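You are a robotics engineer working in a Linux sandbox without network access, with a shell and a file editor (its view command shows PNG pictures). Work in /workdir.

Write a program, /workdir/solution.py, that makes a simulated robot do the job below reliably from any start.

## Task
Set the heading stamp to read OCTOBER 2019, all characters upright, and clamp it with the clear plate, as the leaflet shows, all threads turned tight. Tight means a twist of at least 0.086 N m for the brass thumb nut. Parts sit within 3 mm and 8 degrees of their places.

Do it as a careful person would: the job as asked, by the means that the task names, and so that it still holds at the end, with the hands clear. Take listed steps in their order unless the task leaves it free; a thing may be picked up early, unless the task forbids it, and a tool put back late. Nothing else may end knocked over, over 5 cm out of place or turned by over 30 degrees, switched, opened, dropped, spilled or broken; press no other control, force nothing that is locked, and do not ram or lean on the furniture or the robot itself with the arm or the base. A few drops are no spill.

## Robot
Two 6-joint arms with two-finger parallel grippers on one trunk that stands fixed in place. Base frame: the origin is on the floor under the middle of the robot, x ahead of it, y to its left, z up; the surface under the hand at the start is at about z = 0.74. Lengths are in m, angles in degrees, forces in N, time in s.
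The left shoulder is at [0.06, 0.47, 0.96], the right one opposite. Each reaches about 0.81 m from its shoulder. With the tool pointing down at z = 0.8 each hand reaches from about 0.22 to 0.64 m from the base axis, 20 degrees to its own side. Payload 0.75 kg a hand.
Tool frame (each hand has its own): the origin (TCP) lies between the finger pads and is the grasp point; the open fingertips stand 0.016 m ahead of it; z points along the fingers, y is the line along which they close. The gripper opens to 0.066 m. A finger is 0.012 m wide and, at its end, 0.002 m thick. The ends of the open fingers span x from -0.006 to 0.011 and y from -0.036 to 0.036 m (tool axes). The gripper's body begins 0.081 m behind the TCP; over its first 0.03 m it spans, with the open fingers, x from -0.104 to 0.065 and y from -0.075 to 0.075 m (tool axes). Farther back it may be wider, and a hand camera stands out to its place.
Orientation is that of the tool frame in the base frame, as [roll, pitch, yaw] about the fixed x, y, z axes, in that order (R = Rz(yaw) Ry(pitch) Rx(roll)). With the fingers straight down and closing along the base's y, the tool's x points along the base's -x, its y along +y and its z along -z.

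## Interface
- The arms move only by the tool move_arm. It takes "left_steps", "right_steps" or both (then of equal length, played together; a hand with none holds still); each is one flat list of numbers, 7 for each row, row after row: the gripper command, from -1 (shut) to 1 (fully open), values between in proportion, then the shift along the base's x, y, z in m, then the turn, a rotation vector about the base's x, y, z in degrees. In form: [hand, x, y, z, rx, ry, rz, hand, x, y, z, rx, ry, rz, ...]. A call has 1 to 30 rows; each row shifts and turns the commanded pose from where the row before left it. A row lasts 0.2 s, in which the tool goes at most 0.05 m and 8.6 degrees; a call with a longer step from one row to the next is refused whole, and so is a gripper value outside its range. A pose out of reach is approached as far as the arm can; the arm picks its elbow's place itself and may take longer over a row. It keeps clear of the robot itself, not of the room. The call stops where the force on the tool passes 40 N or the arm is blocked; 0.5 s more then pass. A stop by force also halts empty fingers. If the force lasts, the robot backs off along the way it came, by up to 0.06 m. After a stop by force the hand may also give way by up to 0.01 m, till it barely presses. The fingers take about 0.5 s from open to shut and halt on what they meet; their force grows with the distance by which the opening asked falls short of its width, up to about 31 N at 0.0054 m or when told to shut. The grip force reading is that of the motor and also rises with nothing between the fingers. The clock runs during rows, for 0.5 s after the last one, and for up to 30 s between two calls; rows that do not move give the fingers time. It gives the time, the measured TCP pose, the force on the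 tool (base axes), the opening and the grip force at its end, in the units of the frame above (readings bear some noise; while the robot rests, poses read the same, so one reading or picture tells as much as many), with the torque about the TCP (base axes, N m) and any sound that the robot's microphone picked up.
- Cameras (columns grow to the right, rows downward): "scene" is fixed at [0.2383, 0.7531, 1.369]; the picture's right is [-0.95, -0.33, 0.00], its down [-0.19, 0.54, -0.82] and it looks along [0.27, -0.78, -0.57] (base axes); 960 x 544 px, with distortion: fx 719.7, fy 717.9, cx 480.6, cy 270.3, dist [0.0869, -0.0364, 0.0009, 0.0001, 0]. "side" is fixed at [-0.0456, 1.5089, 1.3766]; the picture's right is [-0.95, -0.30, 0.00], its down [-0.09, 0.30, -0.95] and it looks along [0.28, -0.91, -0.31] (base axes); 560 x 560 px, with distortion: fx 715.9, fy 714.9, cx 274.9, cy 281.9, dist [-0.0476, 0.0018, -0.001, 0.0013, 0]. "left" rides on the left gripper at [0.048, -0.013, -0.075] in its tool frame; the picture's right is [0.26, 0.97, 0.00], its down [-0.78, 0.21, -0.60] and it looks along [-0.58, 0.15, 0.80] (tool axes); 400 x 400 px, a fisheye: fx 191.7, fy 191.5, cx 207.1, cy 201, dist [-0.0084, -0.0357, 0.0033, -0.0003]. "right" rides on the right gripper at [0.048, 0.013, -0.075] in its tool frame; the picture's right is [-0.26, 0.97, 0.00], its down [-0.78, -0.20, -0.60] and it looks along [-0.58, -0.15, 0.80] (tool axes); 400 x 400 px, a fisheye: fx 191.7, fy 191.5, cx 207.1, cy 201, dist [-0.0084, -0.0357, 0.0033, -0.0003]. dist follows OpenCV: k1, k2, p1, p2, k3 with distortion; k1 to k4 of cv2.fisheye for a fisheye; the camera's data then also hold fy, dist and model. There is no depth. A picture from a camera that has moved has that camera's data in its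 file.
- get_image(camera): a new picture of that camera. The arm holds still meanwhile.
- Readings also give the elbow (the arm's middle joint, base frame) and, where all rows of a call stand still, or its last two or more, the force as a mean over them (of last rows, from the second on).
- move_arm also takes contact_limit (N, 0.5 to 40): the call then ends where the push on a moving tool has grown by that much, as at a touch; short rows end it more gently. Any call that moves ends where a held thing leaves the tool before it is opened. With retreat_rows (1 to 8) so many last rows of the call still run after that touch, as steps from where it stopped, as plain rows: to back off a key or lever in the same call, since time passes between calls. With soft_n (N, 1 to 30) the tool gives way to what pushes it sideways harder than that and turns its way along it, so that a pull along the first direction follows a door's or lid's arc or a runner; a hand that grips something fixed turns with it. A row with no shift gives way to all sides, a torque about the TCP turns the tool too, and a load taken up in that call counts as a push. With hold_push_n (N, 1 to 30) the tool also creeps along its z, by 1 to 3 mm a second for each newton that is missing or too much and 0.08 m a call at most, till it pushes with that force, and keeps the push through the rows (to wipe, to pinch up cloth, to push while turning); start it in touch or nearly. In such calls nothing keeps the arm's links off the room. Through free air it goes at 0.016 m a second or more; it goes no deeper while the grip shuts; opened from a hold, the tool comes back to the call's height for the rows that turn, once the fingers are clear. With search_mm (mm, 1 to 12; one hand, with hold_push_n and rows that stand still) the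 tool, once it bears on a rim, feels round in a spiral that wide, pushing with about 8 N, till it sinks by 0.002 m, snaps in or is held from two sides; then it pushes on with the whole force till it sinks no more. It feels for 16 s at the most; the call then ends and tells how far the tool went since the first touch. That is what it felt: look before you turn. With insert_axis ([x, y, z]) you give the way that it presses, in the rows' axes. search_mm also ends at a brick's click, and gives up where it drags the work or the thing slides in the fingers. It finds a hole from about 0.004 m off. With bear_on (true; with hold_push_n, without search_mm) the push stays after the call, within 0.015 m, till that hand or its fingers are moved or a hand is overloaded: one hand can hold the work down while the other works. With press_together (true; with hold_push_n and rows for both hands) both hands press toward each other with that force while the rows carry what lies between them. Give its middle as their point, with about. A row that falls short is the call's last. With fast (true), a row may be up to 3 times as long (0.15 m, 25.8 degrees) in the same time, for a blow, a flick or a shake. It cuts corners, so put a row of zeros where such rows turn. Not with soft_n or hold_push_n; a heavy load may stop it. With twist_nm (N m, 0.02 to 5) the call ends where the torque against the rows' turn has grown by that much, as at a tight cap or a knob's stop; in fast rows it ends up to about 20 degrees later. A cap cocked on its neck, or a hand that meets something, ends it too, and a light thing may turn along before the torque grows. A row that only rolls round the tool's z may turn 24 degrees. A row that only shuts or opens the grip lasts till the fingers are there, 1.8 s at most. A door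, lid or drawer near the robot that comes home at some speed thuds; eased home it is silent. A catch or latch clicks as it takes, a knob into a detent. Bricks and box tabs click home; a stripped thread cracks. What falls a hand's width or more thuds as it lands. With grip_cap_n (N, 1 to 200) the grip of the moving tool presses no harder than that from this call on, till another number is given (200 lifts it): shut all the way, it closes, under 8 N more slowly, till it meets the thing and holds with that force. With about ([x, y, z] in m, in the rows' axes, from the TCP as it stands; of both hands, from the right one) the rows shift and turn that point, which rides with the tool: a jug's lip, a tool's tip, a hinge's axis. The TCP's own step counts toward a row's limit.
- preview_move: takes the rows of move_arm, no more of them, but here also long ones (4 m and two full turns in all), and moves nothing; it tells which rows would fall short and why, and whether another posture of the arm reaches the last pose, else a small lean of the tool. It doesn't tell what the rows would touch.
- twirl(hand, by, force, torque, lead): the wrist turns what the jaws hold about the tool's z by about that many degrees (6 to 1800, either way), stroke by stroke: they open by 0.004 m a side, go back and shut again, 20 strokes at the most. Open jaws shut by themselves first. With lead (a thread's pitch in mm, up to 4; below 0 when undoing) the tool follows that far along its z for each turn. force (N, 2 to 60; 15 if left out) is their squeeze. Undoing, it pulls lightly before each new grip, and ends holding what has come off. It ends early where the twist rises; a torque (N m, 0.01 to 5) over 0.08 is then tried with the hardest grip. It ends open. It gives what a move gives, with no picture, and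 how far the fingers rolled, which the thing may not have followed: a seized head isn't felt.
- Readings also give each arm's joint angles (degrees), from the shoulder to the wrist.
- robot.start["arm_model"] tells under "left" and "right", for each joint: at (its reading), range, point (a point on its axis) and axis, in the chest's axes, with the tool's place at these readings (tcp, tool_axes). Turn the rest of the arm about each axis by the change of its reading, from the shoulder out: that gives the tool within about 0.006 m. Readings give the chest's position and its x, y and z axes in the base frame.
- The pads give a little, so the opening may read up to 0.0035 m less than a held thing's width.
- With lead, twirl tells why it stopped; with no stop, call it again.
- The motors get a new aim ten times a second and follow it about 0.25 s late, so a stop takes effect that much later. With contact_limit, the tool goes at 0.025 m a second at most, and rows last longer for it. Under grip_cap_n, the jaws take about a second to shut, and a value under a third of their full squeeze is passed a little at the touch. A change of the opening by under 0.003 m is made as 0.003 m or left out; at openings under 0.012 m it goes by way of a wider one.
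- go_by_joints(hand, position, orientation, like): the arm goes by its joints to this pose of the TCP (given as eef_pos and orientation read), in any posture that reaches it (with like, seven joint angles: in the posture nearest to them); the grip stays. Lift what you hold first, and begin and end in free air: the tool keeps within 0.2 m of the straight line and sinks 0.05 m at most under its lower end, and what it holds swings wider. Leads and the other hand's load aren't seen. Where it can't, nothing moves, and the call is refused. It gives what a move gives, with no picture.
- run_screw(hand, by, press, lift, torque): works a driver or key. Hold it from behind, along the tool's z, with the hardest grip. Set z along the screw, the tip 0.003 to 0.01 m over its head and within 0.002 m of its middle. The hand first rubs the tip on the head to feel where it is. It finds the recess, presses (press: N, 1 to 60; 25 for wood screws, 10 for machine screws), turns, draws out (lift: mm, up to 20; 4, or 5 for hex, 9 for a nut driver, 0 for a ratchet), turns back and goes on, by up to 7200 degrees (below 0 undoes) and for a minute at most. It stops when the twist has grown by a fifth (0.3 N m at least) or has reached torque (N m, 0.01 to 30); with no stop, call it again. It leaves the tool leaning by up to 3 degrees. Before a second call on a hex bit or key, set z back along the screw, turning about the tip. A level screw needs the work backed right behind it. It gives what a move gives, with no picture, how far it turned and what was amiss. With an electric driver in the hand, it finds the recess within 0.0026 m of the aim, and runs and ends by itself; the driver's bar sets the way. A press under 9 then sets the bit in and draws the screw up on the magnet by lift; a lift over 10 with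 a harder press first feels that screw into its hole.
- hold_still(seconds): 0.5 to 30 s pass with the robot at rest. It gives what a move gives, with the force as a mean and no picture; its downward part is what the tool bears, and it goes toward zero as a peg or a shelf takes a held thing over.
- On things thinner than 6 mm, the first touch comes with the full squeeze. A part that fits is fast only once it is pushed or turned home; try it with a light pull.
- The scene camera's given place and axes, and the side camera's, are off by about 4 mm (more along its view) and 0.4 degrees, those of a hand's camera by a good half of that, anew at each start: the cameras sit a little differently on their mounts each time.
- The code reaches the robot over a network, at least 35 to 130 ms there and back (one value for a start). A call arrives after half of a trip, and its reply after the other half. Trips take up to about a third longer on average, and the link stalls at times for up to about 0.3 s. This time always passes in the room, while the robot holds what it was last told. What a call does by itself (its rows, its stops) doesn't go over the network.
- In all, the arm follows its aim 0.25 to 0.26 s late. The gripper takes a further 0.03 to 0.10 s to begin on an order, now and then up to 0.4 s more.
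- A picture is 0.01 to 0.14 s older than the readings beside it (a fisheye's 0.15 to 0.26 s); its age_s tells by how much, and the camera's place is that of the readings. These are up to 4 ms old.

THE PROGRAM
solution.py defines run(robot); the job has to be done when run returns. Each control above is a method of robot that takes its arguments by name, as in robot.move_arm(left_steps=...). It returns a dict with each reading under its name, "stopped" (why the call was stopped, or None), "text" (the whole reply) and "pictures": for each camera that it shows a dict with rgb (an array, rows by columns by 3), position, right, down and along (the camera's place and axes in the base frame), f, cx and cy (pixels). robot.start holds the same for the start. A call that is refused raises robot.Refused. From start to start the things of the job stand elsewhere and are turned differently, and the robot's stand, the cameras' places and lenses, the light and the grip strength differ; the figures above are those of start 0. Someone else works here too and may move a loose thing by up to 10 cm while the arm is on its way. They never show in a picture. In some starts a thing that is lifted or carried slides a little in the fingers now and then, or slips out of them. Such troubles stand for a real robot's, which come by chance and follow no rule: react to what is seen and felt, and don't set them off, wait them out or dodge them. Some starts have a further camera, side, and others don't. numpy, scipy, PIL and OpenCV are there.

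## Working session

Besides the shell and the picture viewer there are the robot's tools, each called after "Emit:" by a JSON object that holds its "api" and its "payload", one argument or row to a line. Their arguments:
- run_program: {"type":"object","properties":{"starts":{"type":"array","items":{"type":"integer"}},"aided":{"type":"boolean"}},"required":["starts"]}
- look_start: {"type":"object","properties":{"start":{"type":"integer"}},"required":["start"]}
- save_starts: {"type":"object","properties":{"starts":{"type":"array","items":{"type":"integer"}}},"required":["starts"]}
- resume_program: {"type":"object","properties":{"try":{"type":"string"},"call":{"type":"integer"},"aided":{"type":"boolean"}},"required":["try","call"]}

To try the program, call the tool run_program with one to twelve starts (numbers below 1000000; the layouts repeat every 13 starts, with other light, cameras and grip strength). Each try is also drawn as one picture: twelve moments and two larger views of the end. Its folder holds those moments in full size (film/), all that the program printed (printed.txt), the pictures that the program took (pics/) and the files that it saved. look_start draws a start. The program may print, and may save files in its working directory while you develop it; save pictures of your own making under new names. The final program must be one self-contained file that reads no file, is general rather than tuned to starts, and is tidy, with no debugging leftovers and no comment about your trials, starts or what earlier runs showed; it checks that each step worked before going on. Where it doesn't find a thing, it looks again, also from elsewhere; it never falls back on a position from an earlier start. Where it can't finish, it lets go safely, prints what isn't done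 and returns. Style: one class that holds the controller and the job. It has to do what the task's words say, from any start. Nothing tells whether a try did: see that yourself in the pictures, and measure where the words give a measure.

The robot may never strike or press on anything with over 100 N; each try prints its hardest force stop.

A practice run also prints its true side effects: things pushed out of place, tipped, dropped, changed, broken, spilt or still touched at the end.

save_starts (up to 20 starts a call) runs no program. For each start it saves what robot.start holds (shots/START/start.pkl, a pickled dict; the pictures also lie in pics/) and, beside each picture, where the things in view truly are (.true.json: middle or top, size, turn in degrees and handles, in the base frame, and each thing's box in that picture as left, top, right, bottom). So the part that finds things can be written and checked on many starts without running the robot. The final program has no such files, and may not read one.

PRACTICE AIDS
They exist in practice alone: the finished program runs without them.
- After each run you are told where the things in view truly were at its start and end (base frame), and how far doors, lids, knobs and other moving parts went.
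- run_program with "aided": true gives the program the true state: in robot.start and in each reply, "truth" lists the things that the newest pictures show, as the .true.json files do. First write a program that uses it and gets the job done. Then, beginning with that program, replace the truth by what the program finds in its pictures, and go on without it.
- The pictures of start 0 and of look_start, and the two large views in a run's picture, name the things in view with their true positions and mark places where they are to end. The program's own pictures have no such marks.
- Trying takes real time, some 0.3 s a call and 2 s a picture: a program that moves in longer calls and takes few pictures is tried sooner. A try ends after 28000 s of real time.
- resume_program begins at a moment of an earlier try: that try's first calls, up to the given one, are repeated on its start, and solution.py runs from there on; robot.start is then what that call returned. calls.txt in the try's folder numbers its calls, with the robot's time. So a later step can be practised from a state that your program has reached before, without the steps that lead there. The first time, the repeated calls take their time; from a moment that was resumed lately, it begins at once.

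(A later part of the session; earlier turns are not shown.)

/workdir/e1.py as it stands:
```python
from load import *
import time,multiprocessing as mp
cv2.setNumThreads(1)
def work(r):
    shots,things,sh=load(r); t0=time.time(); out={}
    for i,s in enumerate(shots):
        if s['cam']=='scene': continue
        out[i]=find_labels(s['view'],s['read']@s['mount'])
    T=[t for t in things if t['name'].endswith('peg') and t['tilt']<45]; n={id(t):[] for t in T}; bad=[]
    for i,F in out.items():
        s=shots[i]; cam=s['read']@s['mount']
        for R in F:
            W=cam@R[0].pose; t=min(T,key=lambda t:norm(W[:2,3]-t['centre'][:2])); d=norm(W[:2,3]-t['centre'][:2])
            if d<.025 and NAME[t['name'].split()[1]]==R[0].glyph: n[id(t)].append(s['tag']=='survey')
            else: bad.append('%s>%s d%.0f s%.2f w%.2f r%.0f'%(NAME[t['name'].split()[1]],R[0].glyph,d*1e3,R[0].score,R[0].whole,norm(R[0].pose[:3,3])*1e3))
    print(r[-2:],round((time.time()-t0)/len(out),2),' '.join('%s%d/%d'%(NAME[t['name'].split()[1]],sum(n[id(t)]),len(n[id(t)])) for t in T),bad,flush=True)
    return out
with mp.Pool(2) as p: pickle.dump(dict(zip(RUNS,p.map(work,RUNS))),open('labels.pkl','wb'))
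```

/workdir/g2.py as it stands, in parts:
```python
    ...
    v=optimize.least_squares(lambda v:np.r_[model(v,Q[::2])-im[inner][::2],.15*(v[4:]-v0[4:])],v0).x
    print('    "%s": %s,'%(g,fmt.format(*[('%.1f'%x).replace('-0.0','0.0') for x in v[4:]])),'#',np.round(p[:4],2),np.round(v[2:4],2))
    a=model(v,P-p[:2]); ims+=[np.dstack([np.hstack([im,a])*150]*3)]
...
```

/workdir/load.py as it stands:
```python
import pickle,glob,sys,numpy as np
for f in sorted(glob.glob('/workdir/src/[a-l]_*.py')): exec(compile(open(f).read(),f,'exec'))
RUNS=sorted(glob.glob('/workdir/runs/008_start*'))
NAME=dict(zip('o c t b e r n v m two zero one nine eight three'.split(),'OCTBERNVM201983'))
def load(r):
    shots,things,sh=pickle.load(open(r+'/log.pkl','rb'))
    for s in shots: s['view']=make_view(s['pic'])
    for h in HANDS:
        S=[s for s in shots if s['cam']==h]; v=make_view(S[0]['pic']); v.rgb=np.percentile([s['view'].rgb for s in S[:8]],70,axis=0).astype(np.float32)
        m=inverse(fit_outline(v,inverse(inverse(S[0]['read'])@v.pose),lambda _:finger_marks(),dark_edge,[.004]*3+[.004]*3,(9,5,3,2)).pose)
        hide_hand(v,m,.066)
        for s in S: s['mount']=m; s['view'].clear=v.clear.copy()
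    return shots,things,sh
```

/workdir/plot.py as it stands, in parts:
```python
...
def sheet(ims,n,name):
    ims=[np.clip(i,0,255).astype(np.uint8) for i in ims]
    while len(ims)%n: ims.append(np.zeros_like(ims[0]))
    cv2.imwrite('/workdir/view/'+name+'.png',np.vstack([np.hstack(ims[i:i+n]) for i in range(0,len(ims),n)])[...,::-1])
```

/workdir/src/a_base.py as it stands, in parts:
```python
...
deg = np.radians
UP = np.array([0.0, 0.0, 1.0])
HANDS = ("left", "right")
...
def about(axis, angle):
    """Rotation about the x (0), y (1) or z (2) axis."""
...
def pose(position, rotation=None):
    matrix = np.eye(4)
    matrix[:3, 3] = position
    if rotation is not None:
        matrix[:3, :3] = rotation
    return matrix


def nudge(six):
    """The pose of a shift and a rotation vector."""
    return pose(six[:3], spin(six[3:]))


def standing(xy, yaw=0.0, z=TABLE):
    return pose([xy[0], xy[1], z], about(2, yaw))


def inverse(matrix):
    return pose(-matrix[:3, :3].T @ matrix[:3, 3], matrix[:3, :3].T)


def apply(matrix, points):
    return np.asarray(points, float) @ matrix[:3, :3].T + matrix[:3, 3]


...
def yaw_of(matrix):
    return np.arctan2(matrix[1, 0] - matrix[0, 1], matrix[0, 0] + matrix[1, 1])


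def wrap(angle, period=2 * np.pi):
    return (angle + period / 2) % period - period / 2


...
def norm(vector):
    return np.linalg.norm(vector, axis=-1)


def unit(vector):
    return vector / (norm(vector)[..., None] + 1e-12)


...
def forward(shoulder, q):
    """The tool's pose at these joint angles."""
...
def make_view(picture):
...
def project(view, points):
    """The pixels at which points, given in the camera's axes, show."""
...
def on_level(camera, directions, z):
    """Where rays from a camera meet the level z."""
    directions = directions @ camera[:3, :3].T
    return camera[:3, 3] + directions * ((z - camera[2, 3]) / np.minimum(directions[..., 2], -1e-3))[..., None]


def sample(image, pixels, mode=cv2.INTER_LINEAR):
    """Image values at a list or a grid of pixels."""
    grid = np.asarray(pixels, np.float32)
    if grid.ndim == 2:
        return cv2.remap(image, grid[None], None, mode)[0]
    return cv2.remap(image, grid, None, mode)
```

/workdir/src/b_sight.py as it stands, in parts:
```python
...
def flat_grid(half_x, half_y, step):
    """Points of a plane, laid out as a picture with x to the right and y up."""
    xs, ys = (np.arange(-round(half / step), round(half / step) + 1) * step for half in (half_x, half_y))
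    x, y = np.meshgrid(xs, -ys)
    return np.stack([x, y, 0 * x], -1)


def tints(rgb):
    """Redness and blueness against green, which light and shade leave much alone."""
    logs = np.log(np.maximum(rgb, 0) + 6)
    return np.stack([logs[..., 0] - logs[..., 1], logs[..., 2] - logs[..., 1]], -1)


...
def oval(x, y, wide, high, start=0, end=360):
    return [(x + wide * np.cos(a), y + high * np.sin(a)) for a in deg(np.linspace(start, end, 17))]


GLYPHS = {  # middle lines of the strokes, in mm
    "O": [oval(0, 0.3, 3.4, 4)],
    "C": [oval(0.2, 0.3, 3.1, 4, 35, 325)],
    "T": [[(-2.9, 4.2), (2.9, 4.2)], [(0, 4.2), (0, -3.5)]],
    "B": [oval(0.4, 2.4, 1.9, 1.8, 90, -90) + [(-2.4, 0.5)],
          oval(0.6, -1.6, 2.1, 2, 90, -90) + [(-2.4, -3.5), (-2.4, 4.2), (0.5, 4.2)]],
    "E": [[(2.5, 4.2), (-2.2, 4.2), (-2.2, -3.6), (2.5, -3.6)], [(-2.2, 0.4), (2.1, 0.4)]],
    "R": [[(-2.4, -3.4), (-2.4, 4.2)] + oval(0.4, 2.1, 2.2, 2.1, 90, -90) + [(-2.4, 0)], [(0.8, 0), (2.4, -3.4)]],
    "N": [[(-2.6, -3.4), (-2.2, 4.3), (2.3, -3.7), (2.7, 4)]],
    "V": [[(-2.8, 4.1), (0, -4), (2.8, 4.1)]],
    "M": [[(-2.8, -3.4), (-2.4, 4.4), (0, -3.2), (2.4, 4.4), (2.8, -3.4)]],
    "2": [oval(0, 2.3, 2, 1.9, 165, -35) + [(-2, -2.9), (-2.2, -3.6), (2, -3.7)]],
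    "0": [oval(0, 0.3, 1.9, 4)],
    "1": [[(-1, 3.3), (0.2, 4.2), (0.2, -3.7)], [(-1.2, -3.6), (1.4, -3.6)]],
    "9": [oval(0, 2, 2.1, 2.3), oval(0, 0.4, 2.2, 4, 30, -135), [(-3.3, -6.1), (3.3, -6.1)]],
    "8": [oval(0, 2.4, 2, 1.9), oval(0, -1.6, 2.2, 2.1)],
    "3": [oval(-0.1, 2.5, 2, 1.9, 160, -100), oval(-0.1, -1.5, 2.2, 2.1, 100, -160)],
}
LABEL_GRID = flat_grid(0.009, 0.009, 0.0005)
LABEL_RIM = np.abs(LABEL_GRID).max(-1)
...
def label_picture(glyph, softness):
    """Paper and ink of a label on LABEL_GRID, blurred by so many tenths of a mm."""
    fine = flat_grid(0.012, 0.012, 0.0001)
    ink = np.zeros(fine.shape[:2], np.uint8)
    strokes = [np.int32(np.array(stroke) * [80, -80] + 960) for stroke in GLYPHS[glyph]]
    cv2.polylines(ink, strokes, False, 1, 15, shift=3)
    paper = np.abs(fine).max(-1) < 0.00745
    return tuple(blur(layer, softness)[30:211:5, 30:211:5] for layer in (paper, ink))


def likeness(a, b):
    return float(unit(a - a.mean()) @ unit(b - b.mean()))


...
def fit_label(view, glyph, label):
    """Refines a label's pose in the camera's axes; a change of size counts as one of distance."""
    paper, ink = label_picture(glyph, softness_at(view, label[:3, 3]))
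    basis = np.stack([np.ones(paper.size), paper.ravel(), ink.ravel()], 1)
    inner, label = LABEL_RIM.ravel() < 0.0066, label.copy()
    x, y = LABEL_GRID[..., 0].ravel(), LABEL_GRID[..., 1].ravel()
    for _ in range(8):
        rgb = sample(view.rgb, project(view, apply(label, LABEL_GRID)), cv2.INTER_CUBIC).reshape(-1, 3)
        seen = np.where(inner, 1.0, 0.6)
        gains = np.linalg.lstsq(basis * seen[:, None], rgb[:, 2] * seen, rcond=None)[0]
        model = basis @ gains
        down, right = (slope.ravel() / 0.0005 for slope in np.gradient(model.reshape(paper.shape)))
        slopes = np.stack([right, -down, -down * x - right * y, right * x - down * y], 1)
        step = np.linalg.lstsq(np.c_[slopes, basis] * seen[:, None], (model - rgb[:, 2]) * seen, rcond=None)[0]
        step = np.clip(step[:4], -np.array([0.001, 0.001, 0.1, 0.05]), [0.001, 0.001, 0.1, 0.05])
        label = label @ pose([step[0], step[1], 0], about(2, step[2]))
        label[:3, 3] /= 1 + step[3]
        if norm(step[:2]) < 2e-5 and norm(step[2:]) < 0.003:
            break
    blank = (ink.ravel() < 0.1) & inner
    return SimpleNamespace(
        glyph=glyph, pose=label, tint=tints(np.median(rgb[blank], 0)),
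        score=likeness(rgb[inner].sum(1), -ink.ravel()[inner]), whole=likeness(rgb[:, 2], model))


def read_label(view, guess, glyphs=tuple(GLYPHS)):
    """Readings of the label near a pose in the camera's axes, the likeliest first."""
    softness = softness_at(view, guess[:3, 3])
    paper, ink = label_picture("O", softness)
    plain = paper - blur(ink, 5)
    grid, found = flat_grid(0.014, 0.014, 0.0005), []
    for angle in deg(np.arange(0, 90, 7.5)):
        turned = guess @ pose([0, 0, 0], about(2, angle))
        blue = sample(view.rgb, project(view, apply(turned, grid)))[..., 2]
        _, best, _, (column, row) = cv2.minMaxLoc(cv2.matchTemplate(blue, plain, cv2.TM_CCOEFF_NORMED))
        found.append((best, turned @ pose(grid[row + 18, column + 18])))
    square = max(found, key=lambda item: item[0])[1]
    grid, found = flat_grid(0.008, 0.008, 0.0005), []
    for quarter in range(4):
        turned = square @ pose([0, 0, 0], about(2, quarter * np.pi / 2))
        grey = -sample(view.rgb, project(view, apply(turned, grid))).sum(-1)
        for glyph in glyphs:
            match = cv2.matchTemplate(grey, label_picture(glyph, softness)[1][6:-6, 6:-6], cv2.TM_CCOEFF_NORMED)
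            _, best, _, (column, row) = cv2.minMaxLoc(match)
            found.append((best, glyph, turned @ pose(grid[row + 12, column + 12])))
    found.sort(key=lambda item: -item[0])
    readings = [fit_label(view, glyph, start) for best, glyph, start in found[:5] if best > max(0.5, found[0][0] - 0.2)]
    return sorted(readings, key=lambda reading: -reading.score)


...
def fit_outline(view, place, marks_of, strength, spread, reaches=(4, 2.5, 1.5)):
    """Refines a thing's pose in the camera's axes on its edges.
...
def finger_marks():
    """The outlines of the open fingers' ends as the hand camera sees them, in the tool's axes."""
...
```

View /workdir/view/p.png

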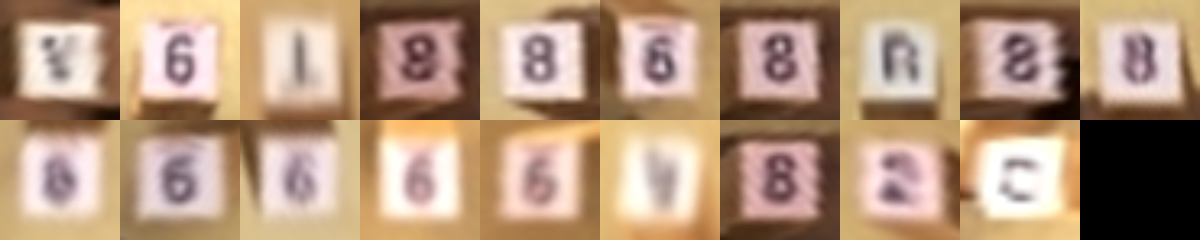

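```bash
cd /workdir; python3 - <<'E'
p='src/b_sight.py'; s=open(p).read()
s=s.replace(', oval(0, 0.4, 2.2, 4, 30, -135), [(-3.3, -6.1), (3.3, -6.1)]],',', oval(0, 0.4, 2.2, 4, 30, -135)],')
s=s.replace("found[:5] if best","found[:7] if best")
s=s.replace('''    blank = (ink.ravel() < 0.1) & inner
    return SimpleNamespace(
        glyph=glyph, pose=label, tint=tints(np.median(rgb[blank], 0)),
        score=likeness(rgb[inner].sum(1), -ink.ravel()[inner]), whole=likeness(rgb[:, 2], model))''','''    return SimpleNamespace(glyph=glyph, pose=label, whole=likeness(rgb[:, 2], model),
                           score=likeness(rgb[inner].sum(1), -ink.ravel()[inner]))''')
s=s.replace("LABEL_RIM.ravel() < 0.0066","LABEL_RIM.ravel() < 0.0061")
open(p,'w').write(s)
E
OMP_NUM_THREADS=1 python3 e1.py | sed 's/.*\[/[/'
cat > src/d_calibrate.py <<'E'


# ---------------------------------------------------------------- calibration

MODEL_SPREAD = np.r_[deg([0.8, 0.5, 0.5, 2.5, 2, 3]), 0.004, 0.0015, 0.0012, [0.0007] * 3, [deg(0.4)] * 3]


def tool_at(arm, q, model=None):
    """Where the tool truly is. An arm's model holds joint offsets, a shift of its base and one of its camera."""
    model = arm.model if model is None else model
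    return forward(arm.shoulder + model[6:9], q + model[:6])


def mount_of(arm, model=None):
    return inverse(arm.fingers.pose @ nudge((arm.model if model is None else model)[9:]))


def calibrate(arms, tracks, levels, level_spread):
    """Fits the arms' models so that all sightings of each label agree; gives the labels' poses.

    A track lists (shot, pose in the camera's axes) for a label that has not moved; levels are their heights.
    """
    shots = list({id(shot): shot for track in tracks for shot, _ in track}.values())
    number = {id(shot): k for k, shot in enumerate(shots)}
    label_of, shot_of = np.array([(k, number[id(shot)]) for k, track in enumerate(tracks) for shot, _ in track]).T
    seen = np.array([label for track in tracks for _, label in track])
    distance, size = norm(seen[:, :3, 3]), len(MODEL_SPREAD)
    stiffness = [np.linalg.cholesky(arm.fingers.firmness).T for arm in arms]

    def cameras(arm, model):
        mount = mount_of(arm, model)
        return np.array([tool_at(arm, shot.q, model) @ mount if shot.arm is arm else 0 * mount for shot in shots])

    def misses(camera, models, labels):
        camera, labels = camera[shot_of], labels[label_of]
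        local = np.einsum("nji,nj->ni", camera[:, :3, :3], labels[:, :3] - camera[:, :3, 3])
        turned = camera[:, :3, :3] @ seen[:, :3, :3]
        yaw = np.arctan2(turned[:, 1, 0] - turned[:, 0, 1], turned[:, 0, 0] + turned[:, 1, 1])
        return np.c_[(unit(local) - unit(seen[:, :3, 3])) / 0.0015, np.log(norm(local) / distance) / 0.04,
                     wrap(yaw - labels[:, 3], np.pi / 2) / (0.2 * distance)].ravel()

    def priors(models, labels):
        return np.r_[(models / MODEL_SPREAD).ravel(), (labels[:, 2] - levels) / level_spread,
                     np.ravel([rigid @ model[9:] for rigid, model in zip(stiffness, models)])]

    def split(x):
        return x[:size * len(arms)].reshape(-1, size), x[size * len(arms):].reshape(-1, 4)

    firsts = [tool_at(shot.arm, shot.q) @ mount_of(shot.arm) @ label for (shot, label), *_ in tracks]
    x = np.r_[np.ravel([arm.model for arm in arms]),
              np.ravel([[*first[:2, 3], level, yaw_of(first)] for first, level in zip(firsts, levels)])]
    for tolerance in (20, 5, 2, 2):
        known = [cameras(arm, model) for arm, model in zip(arms, split(x)[0])]

        def errors(change):
            models, labels = split(x + change)
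            camera = sum(cameras(arm, model) if moved.any() else same
                         for arm, model, moved, same in zip(arms, models, split(change)[0], known))
            return np.r_[misses(camera, models, labels), priors(models, labels)]

        error, step = errors(0 * x), 0 * x
        slopes = np.array([errors(1e-6 * axis) - error for axis in np.eye(len(x))]).T / 1e-6
        weights = np.ones(len(error))
        for _ in range(6):
            left = norm((error + slopes @ step)[:5 * len(seen)].reshape(-1, 5))
            weights[:5 * len(seen)] = np.repeat(1 / (1 + (left / tolerance) ** 2), 5)
            step = -np.linalg.solve(slopes.T @ (slopes * weights[:, None]) + np.eye(len(x)), slopes.T @ (weights * error))
        x = x + step
    models, labels = split(x)
    for arm, model in zip(arms, models):
        arm.model = model
    return [standing(label, label[3], label[2]) for label in labels]
E
cat > e2.py <<'E'
from load import *
import time
np.set_printoptions(precision=2,suppress=True,linewidth=190)
Lb=pickle.load(open('labels.pkl','rb'))
def setup(r,use):
    shots,things,sh=load(r); arms={}
    for h in HANDS:
        S=[s for s in shots if s['cam']==h]; v=make_view(S[0]['pic']); v.rgb=np.percentile([s['view'].rgb for s in S[:8]],70,axis=0).astype(np.float32)
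        arms[h]=SimpleNamespace(shoulder=sh[h],model=np.zeros(15),fingers=fit_outline(v,inverse(inverse(S[0]['read'])@v.pose),lambda _:finger_marks(),dark_edge,[.004]*6,(9,5,3,2)))
    T=[t for t in things if t['name'].endswith('peg') and t['tilt']<45]; tracks=[[] for t in T]; SH={}
    for i,F in Lb[r].items():
        s=shots[i]; shot=SH[i]=SimpleNamespace(arm=arms[s['cam']],q=s['q'],tag=s['tag'],view=s['view'])
        for R in F:
            W=s['read']@s['mount']@R[0].pose; k=int(np.argmin([norm(W[:2,3]-t['centre'][:2]) for t in T])); tracks[k].append((shot,R[0].pose))
    tr=[[x for x in t if use(x[0])] for t in tracks]; ok=[k for k,t in enumerate(tr) if t]
    A=list(arms.values())
    P=calibrate(A,[tr[k] for k in ok],np.full(len(ok),.774),.003); z=np.array([p[2,3] for p in P])
    lev=np.where(z>np.percentile(z,30)+.004,.781,.773)
    wrong=sum(abs(l-T[k]['foot_top_z'][1])>.002 for l,k in zip(lev,ok))
    P=calibrate(A,[tr[k] for k in ok],lev,.0003)
    return arms,SH,T,tracks,dict(zip(ok,P)),wrong,things
if __name__=='__main__':
  for r in RUNS:
    t0=time.time(); full=setup(r,lambda s:True)[0]
    arms,SH,T,tracks,P,wrong,_=setup(r,lambda s:s.tag=='survey')
    for h,a in arms.items():
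        E=[];tilt=[];dz=[]
        for k,p in P.items():
            for shot,L in tracks[k]:
                if shot.arm is a and shot.tag!='survey' and norm(L[:3,3])<.17:
                    C=tool_at(a,shot.q)@mount_of(a); E.append((on_level(C,L[:3,3],p[2,3])-p[:3,3])[:2])
                    A,B=tool_at(a,shot.q),tool_at(full[h],shot.q); tilt.append(np.degrees(norm(np.cross(A[:3,2],B[:3,2])))); dz.append(A[2,3]-B[2,3])
        if E: print(r[-2:],h[0],wrong,len(E),'rms',np.sqrt(np.mean(np.square(E),0))*1e3,'tilt %.2f dz %.2f'%(np.mean(tilt),1e3*np.mean(dz)),np.degrees(a.model[:6]),a.model[6:12]*1e3,np.degrees(a.model[12:]))
    D=np.array([p[:2,3]-T[k]['centre'][:2] for k,p in P.items()])*1e3; print('   vs truth',D.mean(0),D.std(0),round(time.time()-t0,1))
E
python3 e2.py
```

```text
[]
['V>9 d12 s0.81 w0.96 r207', '9>8 d3 s0.92 w0.90 r147']
['T>1 d5 s0.93 w0.94 r245', '9>8 d6 s0.86 w0.88 r281', '9>8 d7 s0.90 w0.92 r209', '8>B d10 s0.91 w0.94 r247', '9>B d13 s0.90 w0.92 r226', '9>8 d6 s0.90 w0.90 r148']
['8>B d7 s0.93 w0.89 r257', '9>B d11 s0.87 w0.89 r238', 'B>R d10 s0.86 w0.87 r253', 'O>C d18 s0.80 w0.89 r268', '8>B d10 s0.92 w0.93 r236', '9>B d10 s0.90 w0.86 r187', '9>B d4 s0.90 w0.85 r154', '9>B d4 s0.88 w0.85 r145']
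[]
['8>3 d30 s0.91 w0.89 r290', '9>8 d21 s0.92 w0.89 r229', '9>8 d1 s0.96 w0.95 r267', '9>B d23 s0.94 w0.92 r249', '9>8 d9 s0.91 w0.89 r154']
['9>E d16 s0.95 w0.91 r269', '9>8 d6 s0.92 w0.94 r200', '9>E d3 s0.90 w0.91 r254', '2>E d1 s0.82 w0.90 r238', 'O>C d1 s0.83 w0.91 r226']
26 l 0 22 rms [0.31 0.35] tilt 0.11 dz 0.01 [-0.1   0.23 -0.54  0.11  1.83  4.44] [ 0.4  -0.1  -0.11  0.03 -0.05 -0.13] [-0.15  0.03 -0.07]
26 r 0 19 rms [0.3  0.45] tilt 0.09 dz 0.45 [ 0.36  0.28 -0.28 -0.79  0.8  -1.55] [-0.4   0.1   0.31 -0.05 -0.02  0.18] [0.01 0.   0.  ]
   vs truth [-3.01 -0.31] [0.38 0.4 ] 0.9
27 l 1 15 rms [2.21 1.34] tilt 0.07 dz 0.16 [-0.   -0.15  0.01 -2.    0.34  0.15] [ 0.   -0.    0.25 -0.02 -0.01  0.08] [-0.07  0.1  -0.03]
   vs truth [-5.57 -6.78] [1.32 1.05] 0.7
30 l 0 17 rms [0.19 0.24] tilt 0.15 dz 0.28 [ 1.16 -0.01 -0.2  -1.72  0.79  1.33] [ 0.99  0.86  0.01 -0.02 -0.01  0.08] [-0.04  0.02 -0.03]
30 r 0 19 rms [0.64 0.44] tilt 0.35 dz 0.55 [-0.51 -0.07 -0.28  2.61 -1.37 -4.63] [-0.99 -0.86 -0.42 -0.02  0.    0.11] [0.08 0.05 0.03]
   vs truth [4.55 4.14] [1.33 0.79] 0.9
31 l 0 12 rms [0.44 0.47] tilt 0.12 dz 0.19 [ 0.59 -0.05 -0.2  -2.03 -1.3  -0.5 ] [ 1.7  -0.46  0.07 -0.02 -0.    0.13] [ 0.01  0.11 -0.  ]
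31 r 0 21 rms [0.48 0.43] tilt 0.14 dz -0.09 [ 0.54  0.19 -0.1  -2.27 -1.81  0.99] [-1.7   0.46  0.48 -0.02 -0.04  0.13] [-0.11  0.12 -0.04]
   vs truth [ 5.95 -2.62] [0.91 0.51] 0.9
32 l 1 18 rms [1.11 1.26] tilt 0.07 dz -0.18 [ 0.01  0.27 -0.32  1.95  1.18 -0.76] [-1.11  0.75 -0.41  0.02  0.01 -0.09] [ 0.06 -0.01  0.03]
32 r 1 14 rms [0.32 0.23] tilt 0.28 dz 0.25 [-0.73 -0.2  -0.18  4.22 -0.91  3.69] [ 1.11 -0.75 -0.52  0.01 -0.02 -0.04] [-0.04 -0.02 -0.03]
   vs truth [1.   6.62] [3.03 1.22] 0.8
34 l 0 22 rms [0.28 0.25] tilt 0.16 dz 0.27 [-0.19  0.19 -0.29 -0.63  0.57 -0.19] [-1.22  1.01  0.05 -0.01 -0.02  0.06] [-0.08  0.09 -0.04]
34 r 0 14 rms [1.86 1.07] tilt 0.11 dz 0.23 [-0.6   0.3  -0.6   0.18  3.76 -1.97] [ 1.22 -1.01 -0.56 -0.01 -0.01  0.06] [-0.04  0.   -0.01]
   vs truth [-5.52 -3.58] [1.71 0.94] 0.8
38 l 0 15 rms [0.2  0.24] tilt 0.13 dz -0.21 [-0.09  0.26 -0.64 -1.09 -0.32  1.45] [-0.91  0.52 -0.13  0.02 -0.03 -0.11] [-0.09 -0.01 -0.04]
38 r 0 15 rms [0.47 0.48] tilt 0.10 dz 0.01 [-0.5   0.08 -0.08  0.56  1.23 -1.75] [ 0.91 -0.52  0.03 -0.03 -0.03  0.16] [-0.02  0.07 -0.01]
   vs truth [-0.14 -2.41] [1.52 0.93] 0.8
```

```bash
cd /workdir; cat > t.py <<'E'
from load import *
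from plot import *
Lb=pickle.load(open('labels.pkl','rb')); G={}
for r in RUNS:
    shots,things,sh=load(r); T=[t for t in things if t['name'].endswith('peg') and t['tilt']<45]
    for i,F in Lb[r].items():
        s=shots[i]; cam=s['read']@s['mount']; v=s['view']
        for R in F:
            W=cam@R[0].pose; t=min(T,key=lambda t:norm(W[:2,3]-t['centre'][:2])); g=NAME[t['name'].split()[1]]
            if norm(R[0].pose[:3,3])>.16: continue
            k=round(wrap(deg(t['yaw'])-yaw_of(W))/(np.pi/2)); f=fit_label(v,g,R[0].pose@pose([0,0,0],about(2,k*np.pi/2)))
            if g=='9': print(round(f.score,2),[(x.glyph,round(x.score,2)) for x in R[:3]])
            im=sample(v.rgb,project(v,apply(f.pose,flat_grid(.009,.009,.0001))),cv2.INTER_CUBIC); G.setdefault(g,[]).append(im/np.percentile(im,90)*230)
ims=[]
for g in '980BO2RE':
    m=np.mean(G[g],0); 
    for st in GLYPHS[g]: cv2.polylines(m,[np.int32(np.array(st)*[80,-80]+720)],False,(0,255,0),1,shift=3)
    ims.append(m)
sheet(ims+G['9'][:8],8,'p')
E
python3 t.py
```

```text
0.91 [('8', 0.92), ('9', 0.91), ('B', 0.91)]
0.91 [('9', 0.91), ('8', 0.89), ('B', 0.88)]
0.89 [('8', 0.9), ('B', 0.9), ('9', 0.89)]
0.88 [('B', 0.9), ('9', 0.9), ('8', 0.89)]
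0.86 [('B', 0.88), ('8', 0.87), ('9', 0.86)]
0.89 [('8', 0.91), ('9', 0.9), ('B', 0.9)]
0.92 [('9', 0.92), ('8', 0.9), ('8', 0.86)]
0.93 [('9', 0.93), ('8', 0.9), ('E', 0.9)]
0.94 [('9', 0.94), ('8', 0.9), ('B', 0.88)]
0.9 [('9', 0.9), ('B', 0.9), ('8', 0.89)]
```

View /workdir/view/p.png

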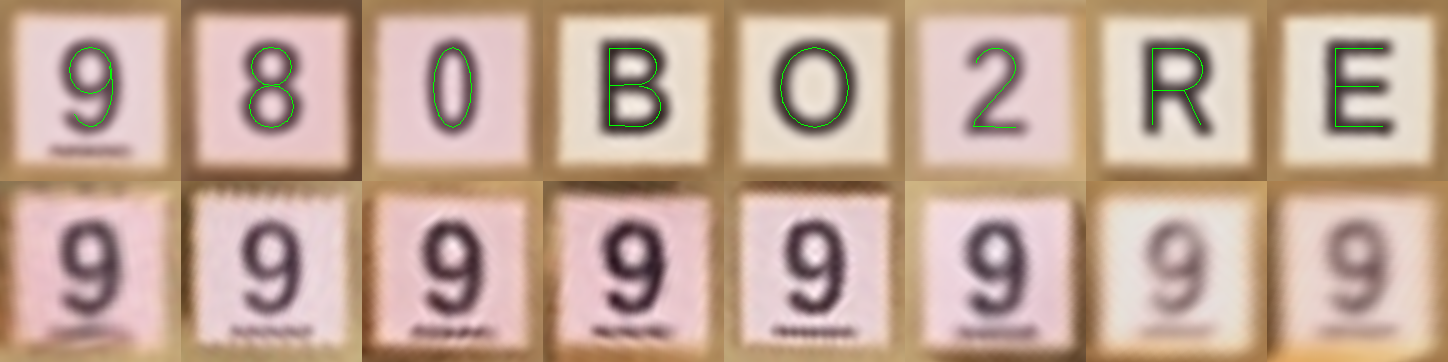

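```bash
cd /workdir; cat > t.py <<'E'
from load import *
from plot import *
Lb=pickle.load(open('labels.pkl','rb')); G={}
for r in RUNS:
    shots,things,sh=load(r); T=[t for t in things if t['name'].endswith('peg') and t['tilt']<45]
    for i,F in Lb[r].items():
        s=shots[i]; cam=s['read']@s['mount']; v=s['view']
        for R in F:
            W=cam@R[0].pose; t=min(T,key=lambda t:norm(W[:2,3]-t['centre'][:2])); g=NAME[t['name'].split()[1]]
            if norm(R[0].pose[:3,3])>.165 or v.rgb[50:200,100:300].mean()>215: continue
            k=round(wrap(deg(t['yaw'])-yaw_of(W))/(np.pi/2)); f=fit_label(v,g,R[0].pose@pose([0,0,0],about(2,k*np.pi/2)))
            im=sample(v.rgb,project(v,apply(f.pose,flat_grid(.009,.009,.0002))),cv2.INTER_CUBIC)[...,2]; G.setdefault(g,[]).append(im/np.percentile(im,90))
M={g:np.mean(v,0) for g,v in G.items()}; pickle.dump(M,open('means.pkl','wb')); print({g:len(v) for g,v in G.items()})
# paper edges
for g,m in M.items():
    a=np.gradient(m[8:14].mean(0)*0+m[[14,15,16]].mean(0)); b=np.gradient(m[:,[14,15,76]].mean(1))
    c=lambda w:(w*np.arange(len(w))).sum()/w.sum()
    e=[c(np.maximum(p[:14],0)**2)*.2-9 for p in (a,b)]+[(77+c(np.maximum(-p[77:],0)**2))*.2-9 for p in (a,b)]
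    print(g,np.round(e,2))
E
python3 t.py
```

```text
{'M': 21, 'V': 23, 'O': 24, 'N': 22, '2': 9, '0': 11, 'C': 9, 'B': 10, 'T': 9, 'R': 16, 'E': 9, '8': 16, '3': 16, '9': 11, '1': 9}
M [-7.39 -7.39  7.4   7.45]
V [-7.54 -7.4   7.37  7.52]
O [-7.46 -7.42  7.48  7.42]
N [-7.34 -7.4   7.43  7.59]
2 [-7.59 -7.3   7.53  7.43]
0 [-7.39 -7.42  7.6   7.46]
C [-7.35 -7.35  7.34  7.42]
B [-7.29 -7.3   7.61  7.41]
T [-7.42 -7.52  7.37  7.4 ]
R [-7.34 -7.37  7.4   7.45]
E [-7.32 -7.35  7.57  7.44]
8 [-7.51 -7.49  7.54  7.49]
3 [-7.46 -7.62  7.63  7.49]
9 [-7.52 -7.57  7.52  7.44]
1 [-7.39 -7.6   7.7   7.52]
```

```bash
cd /workdir; cat > t.py <<'E'
from load import *
from plot import *
import re
M=pickle.load(open('means.pkl','rb'))
SRC={
"O":"[oval(0, 0.3, 3.4, 4)]","C":"[oval(0.2, 0.3, 3.1, 4, 35, 325)]","T":"[[(-2.9, 4.2), (2.9, 4.2)], [(0, 4.2), (0, -3.5)]]",
"B":"[oval(0.4, 2.4, 1.9, 1.8, 90, -90) + [(-2.4, 0.5)], oval(0.6, -1.6, 2.1, 2, 90, -90) + [(-2.4, -3.5), (-2.4, 4.2), (0.5, 4.2)]]",
"E":"[[(2.5, 4.2), (-2.2, 4.2), (-2.2, -3.6), (2.5, -3.6)], [(-2.2, 0.4), (2.1, 0.4)]]",
"R":"[[(-2.4, -3.4), (-2.4, 4.2)] + oval(0.4, 2.1, 2.2, 2.1, 90, -90) + [(-2.4, 0)], [(0.8, 0), (2.4, -3.4)]]",
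"N":"[[(-2.6, -3.4), (-2.2, 4.3), (2.3, -3.7), (2.7, 4)]]","V":"[[(-2.8, 4.1), (0, -4), (2.8, 4.1)]]","M":"[[(-2.8, -3.4), (-2.4, 4.4), (0, -3.2), (2.4, 4.4), (2.8, -3.4)]]",
"2":"[oval(0, 2.3, 2, 1.9, 165, -35) + [(-2, -2.9), (-2.2, -3.6), (2, -3.7)]]","0":"[oval(0, 0.3, 1.9, 4)]","1":"[[(-1, 3.3), (0.2, 4.2), (0.2, -3.7)], [(-1.2, -3.6), (1.4, -3.6)]]",
"9":"[oval(0, 2, 2.1, 2.3), oval(0, 0.4, 2.2, 4, 30, -135)]","8":"[oval(0, 2.4, 2, 1.9), oval(0, -1.6, 2.2, 2.1)]","3":"[oval(-0.1, 2.5, 2, 1.9, 160, -100), oval(-0.1, -1.5, 2.2, 2.1, 100, -160)]"}
P=flat_grid(.009,.009,.0002)[...,:2]*1e3; inner=np.abs(P).max(-1)<(5.6); out={}; ims=[]
def draw(strokes,w):
    d=np.full(P.shape[:2],9.)
    for s in strokes:
        s=np.array(s,float); a,b=s[:-1],s[1:]; t=np.clip(((P[:,:,None]-a)*(b-a)).sum(-1)/(((b-a)**2).sum(-1)+1e-9),0,1)
        d=np.minimum(d,norm(P[:,:,None]-a-t[...,None]*(b-a)).min(-1))
    return ndimage.gaussian_filter(np.clip((w/2-d)/.2+.5,0,1),2.6)
for g,src in SRC.items():
    pat=r'-?\d+\.?\d*'; x0=np.array([float(n) for n in re.findall(pat,src)]); form=re.sub(pat,'%s',src); big=abs(x0)>20; sc=np.where(big,15,.4)*(abs(x0)!=90)
    def f(x,show=False):
        ink=draw(eval(form%tuple(x0+x[:-1]*sc)),1.5+x[-1]*.1); A=np.c_[ink[inner],np.ones(inner.sum())]; c=np.linalg.lstsq(A,M[g][inner],rcond=None)[0]
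        if show: return ink*c[0]+c[1]
        return np.r_[(A@c-M[g][inner])/.2,x*.5]
    r=optimize.least_squares(f,np.zeros(len(x0)+1),diff_step=None,max_nfev=8,x_scale=1); x=x0+r.x[:-1]*sc
    out[g]=form%tuple(('%g'%(round(v/5)*5 if b else round(v,1)+0)) for v,b in zip(x,big)); print('    "%s": %s,'%(g,out[g]),' # %.2f'%(1.5+r.x[-1]*.1))
    ims+=[np.vstack([M[g],f(r.x,1)])[...,None]*[220,220,220]]
sheet(ims,15,'p')
E
python3 t.py
```

```text
    "O": [oval(0, 0.3, 3.4, 4.1)],  # 1.43
    "C": [oval(0.2, 0.3, 3.2, 4.1, 35, 325)],  # 1.23
    "T": [[(-3.3, 4.3), (3.3, 4.3)], [(0, 4.2), (0, -3.9)]],  # 1.40
    "B": [oval(0.4, 2.5, 2, 1.9, 90, -90) + [(-2.4, 0.5)], oval(0.9, -1.7, 1.9, 2, 90, -90) + [(-2.5, -3.7), (-2.5, 4.4), (0.9, 4.1)]],  # 1.28
    "E": [[(2.9, 4.2), (-2.3, 4.3), (-2.3, -3.6), (3.1, -3.6)], [(-2.2, 0.4), (2.5, 0.4)]],  # 1.34
    "R": [[(-2.4, -3.9), (-2.5, 4.3)] + oval(0.7, 2.1, 2.1, 2.2, 90, -90) + [(-2.4, 0)], [(0.7, -0.1), (2.8, -4)]],  # 1.32
    "N": [[(-2.6, -3.9), (-2.3, 4.9), (2.5, -4.2), (2.7, 4.7)]],  # 1.15
    "V": [[(-3, 4.6), (0, -4.3), (3, 4.6)]],  # 1.07
    "M": [[(-3, -4.1), (-2.5, 5.2), (0, -3.7), (2.5, 5.2), (2.9, -4.1)]],  # 0.80
    "2": [oval(0, 2.3, 2.2, 2, 170, -45) + [(-1.7, -2.3), (-2.4, -3.7), (2.5, -3.7)]],  # 1.34
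    "0": [oval(0, 0.4, 1.9, 4.3)],  # 1.00
    "1": [[(-1.4, 3.2), (0.3, 4.6), (0.2, -3.7)], [(-1.5, -3.7), (1.9, -3.7)]],  # 1.06
    "9": [oval(0, 2, 2.2, 2.4), oval(-0.2, 0.1, 2.5, 3.8, 30, -135)],  # 1.30
    "8": [oval(0, 2.5, 2.1, 2), oval(0, -1.6, 2.3, 2.2)],  # 1.35
    "3": [oval(-0.2, 2.5, 2.1, 1.9, 165, -95), oval(-0.1, -1.6, 2.3, 2.1, 90, -165)],  # 1.22
```

```bash
cd /workdir; python3 - <<'E'
import re
p='src/b_sight.py'; s=open(p).read()
new='''GLYPHS = {  # middle lines of the strokes, in mm
    "O": [oval(0, 0.3, 3.4, 4.1)],
    "C": [oval(0.2, 0.3, 3.2, 4.1, 35, 325)],
    "T": [[(-3.2, 4.3), (3.2, 4.3)], [(0, 4.2), (0, -3.8)]],
    "B": [oval(0.4, 2.4, 2, 1.9, 90, -90) + [(-2.4, 0.5)],
          oval(0.9, -1.7, 1.9, 2, 90, -90) + [(-2.5, -3.7), (-2.5, 4.3), (0.5, 4.3)]],
    "E": [[(2.8, 4.3), (-2.3, 4.3), (-2.3, -3.6), (3, -3.6)], [(-2.2, 0.4), (2.4, 0.4)]],
    "R": [[(-2.4, -3.8), (-2.4, 4.3)] + oval(0.7, 2.1, 2.1, 2.2, 90, -90) + [(-2.4, 0)], [(0.7, 0), (2.7, -3.9)]],
    "N": [[(-2.6, -3.8), (-2.3, 4.6), (2.5, -4), (2.7, 4.5)]],
    "V": [[(-3, 4.4), (0, -4.1), (3, 4.4)]],
    "M": [[(-3, -3.8), (-2.5, 4.8), (0, -3.5), (2.5, 4.8), (3, -3.8)]],
    "2": [oval(0, 2.3, 2.2, 2, 170, -45) + [(-1.7, -2.3), (-2.4, -3.7), (2.4, -3.7)]],
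    "0": [oval(0, 0.4, 2, 4.2)],
    "1": [[(-1.3, 3.2), (0.3, 4.5), (0.2, -3.7)], [(-1.5, -3.7), (1.9, -3.7)]],
    "9": [oval(0, 2, 2.2, 2.4), oval(-0.2, 0.1, 2.5, 3.8, 30, -135), [(-3.5, -6.2), (3.5, -6.2)]],
    "8": [oval(0, 2.5, 2.1, 2), oval(0, -1.6, 2.3, 2.2)],
    "3": [oval(-0.2, 2.5, 2.1, 1.9, 165, -95), oval(-0.1, -1.6, 2.3, 2.1, 90, -165)],
}
'''
s=re.sub(r'GLYPHS = \{.*?\n\}\n',new,s,flags=re.S)
s=s.replace('''    strokes = [np.int32(np.array(stroke) * [80, -80] + 960) for stroke in GLYPHS[glyph]]
    cv2.polylines(ink, strokes, False, 1, 15, shift=3)
''','''    for stroke in GLYPHS[glyph]:
        underline = stroke[0][1] < -5
        cv2.polylines(ink, [np.int32(np.array(stroke) * [80, -80] + 960)], False, 1, 6 if underline else 12, shift=3)
''')
s=s.replace("LABEL_RIM.ravel() < 0.0061","LABEL_RIM.ravel() < 0.0066")
open(p,'w').write(s)
E
OMP_NUM_THREADS=1 python3 e1.py | sed 's/.*\[/[/'; cat > t.py <<'E'
from load import *
Lb=pickle.load(open('labels.pkl','rb')); G={}
for r in RUNS:
    shots,things,sh=load(r); T=[t for t in things if t['name'].endswith('peg') and t['tilt']<45]
    for i,F in Lb[r].items():
        s=shots[i]; cam=s['read']@s['mount']
        for R in F:
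            W=cam@R[0].pose; t=min(T,key=lambda t:norm(W[:2,3]-t['centre'][:2])); g=NAME[t['name'].split()[1]]
            if norm(R[0].pose[:3,3])>.17: continue
            ok=lambda x:x.glyph==g and abs(wrap(deg(t['yaw'])-yaw_of(cam@x.pose)))<.5
            a=max([x.score for x in R if ok(x)]+[0]); b=max([x.score for x in R if x.glyph!=g]+[.5]); c=max([x.score for x in R if x.glyph==g and not ok(x)]+[.5])
            G.setdefault(g,[]).append((a,a-b,a-c))
for g,v in G.items(): print(g,len(v),np.min(v,0).round(3),np.median(v,0).round(3))
E
python3 t.py
```

```text
[]
['V>E d9 s0.76 w0.94 r214']
['B>8 d8 s0.95 w0.96 r265', '8>B d10 s0.93 w0.90 r261', 'B>R d8 s0.87 w0.87 r256', 'O>C d16 s0.77 w0.90 r270', '8>B d13 s0.91 w0.92 r240']
['T>1 d7 s0.91 w0.94 r247', '8>B d11 s0.91 w0.94 r250']
['0>9 d5 s0.94 w0.96 r278', 'E>9 d16 s0.89 w0.90 r225']
['8>2 d28 s0.89 w0.89 r298', '9>8 d2 s0.95 w0.95 r270']
['2>0 d7 s0.81 w0.90 r230', 'O>C d4 s0.83 w0.89 r230']
N 24 [ 0.916  0.128 -0.002] [0.97  0.155 0.019]
M 21 [0.891 0.098 0.391] [0.946 0.133 0.446]
V 24 [0.925 0.168 0.425] [0.961 0.458 0.461]
O 27 [0.848 0.103 0.001] [0.976 0.126 0.01 ]
2 12 [0.855 0.158 0.119] [0.98  0.175 0.136]
0 12 [0.775 0.078 0.007] [0.966 0.094 0.023]
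C 10 [0.962 0.096 0.462] [0.979 0.105 0.479]
B 10 [0.965 0.057 0.049] [0.973 0.079 0.061]
T 11 [0.752 0.013 0.252] [0.976 0.116 0.476]
R 16 [0.948 0.111 0.448] [0.969 0.13  0.469]
E 9 [0.943 0.113 0.443] [0.976 0.128 0.476]
8 18 [0.804 0.035 0.018] [0.959 0.057 0.055]
3 18 [0.839 0.039 0.339] [0.965 0.114 0.465]
9 12 [0.951 0.032 0.133] [0.976 0.07  0.217]
1 12 [0.898 0.099 0.066] [0.967 0.138 0.083]
```

```bash
cd /workdir; cat > e3.py <<'E'
from e2 import *
from plot import *
GROUND=flat_grid(.38,.6,.003)+[.5,-.05,0]
ims=[]
for r in RUNS:
    arms,SH,T,tracks,P,wrong,things=setup(r,lambda s:True)
    acc={k:0 for k in 'rack wall w0 w1 rgb'.split()}
    for s in SH.values():
        if s.tag!='survey': continue
        C=tool_at(s.arm,s.q)@mount_of(s.arm); v=s.view
        for z in (.74,.758):
            G=GROUND+UP*z; L=apply(inverse(C),G); px=project(v,L); rgb=sample(v.rgb,px); ok=(sample(v.clear,px,0)>0)
            w=ok*((C[2,3]-z)/norm(L))**4*(norm(L)<.4)
            core=ok&(norm(L)<.35)&(G[...,0]>.21)&(G[...,0]<.66)
            t=tints(rgb); t=t-np.median(t[core],0); lum=np.log(rgb[...,1]+6); lum-=np.median(lum[core])
            if z==.74: w=w*(rgb[...,1]<250); acc['wall']+=w*(t[...,1]>.2); acc['w0']+=w
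            else: acc['rack']+=w*((t[...,0]-.15*lum>.25)&(lum<-.15)); acc['w1']+=w; acc['rgb']+=w[...,None]*rgb
    ims+=[np.vstack([acc['rgb']/(acc['w1'][...,None]+1e-6),np.dstack([acc['rack']/(acc['w1']+1e-6),acc['w0']<.05,acc['wall']/(acc['w0']+1e-6)])*255])]
sheet(ims,7,'p')
E
python3 e3.py
```

```text
(no output)
```

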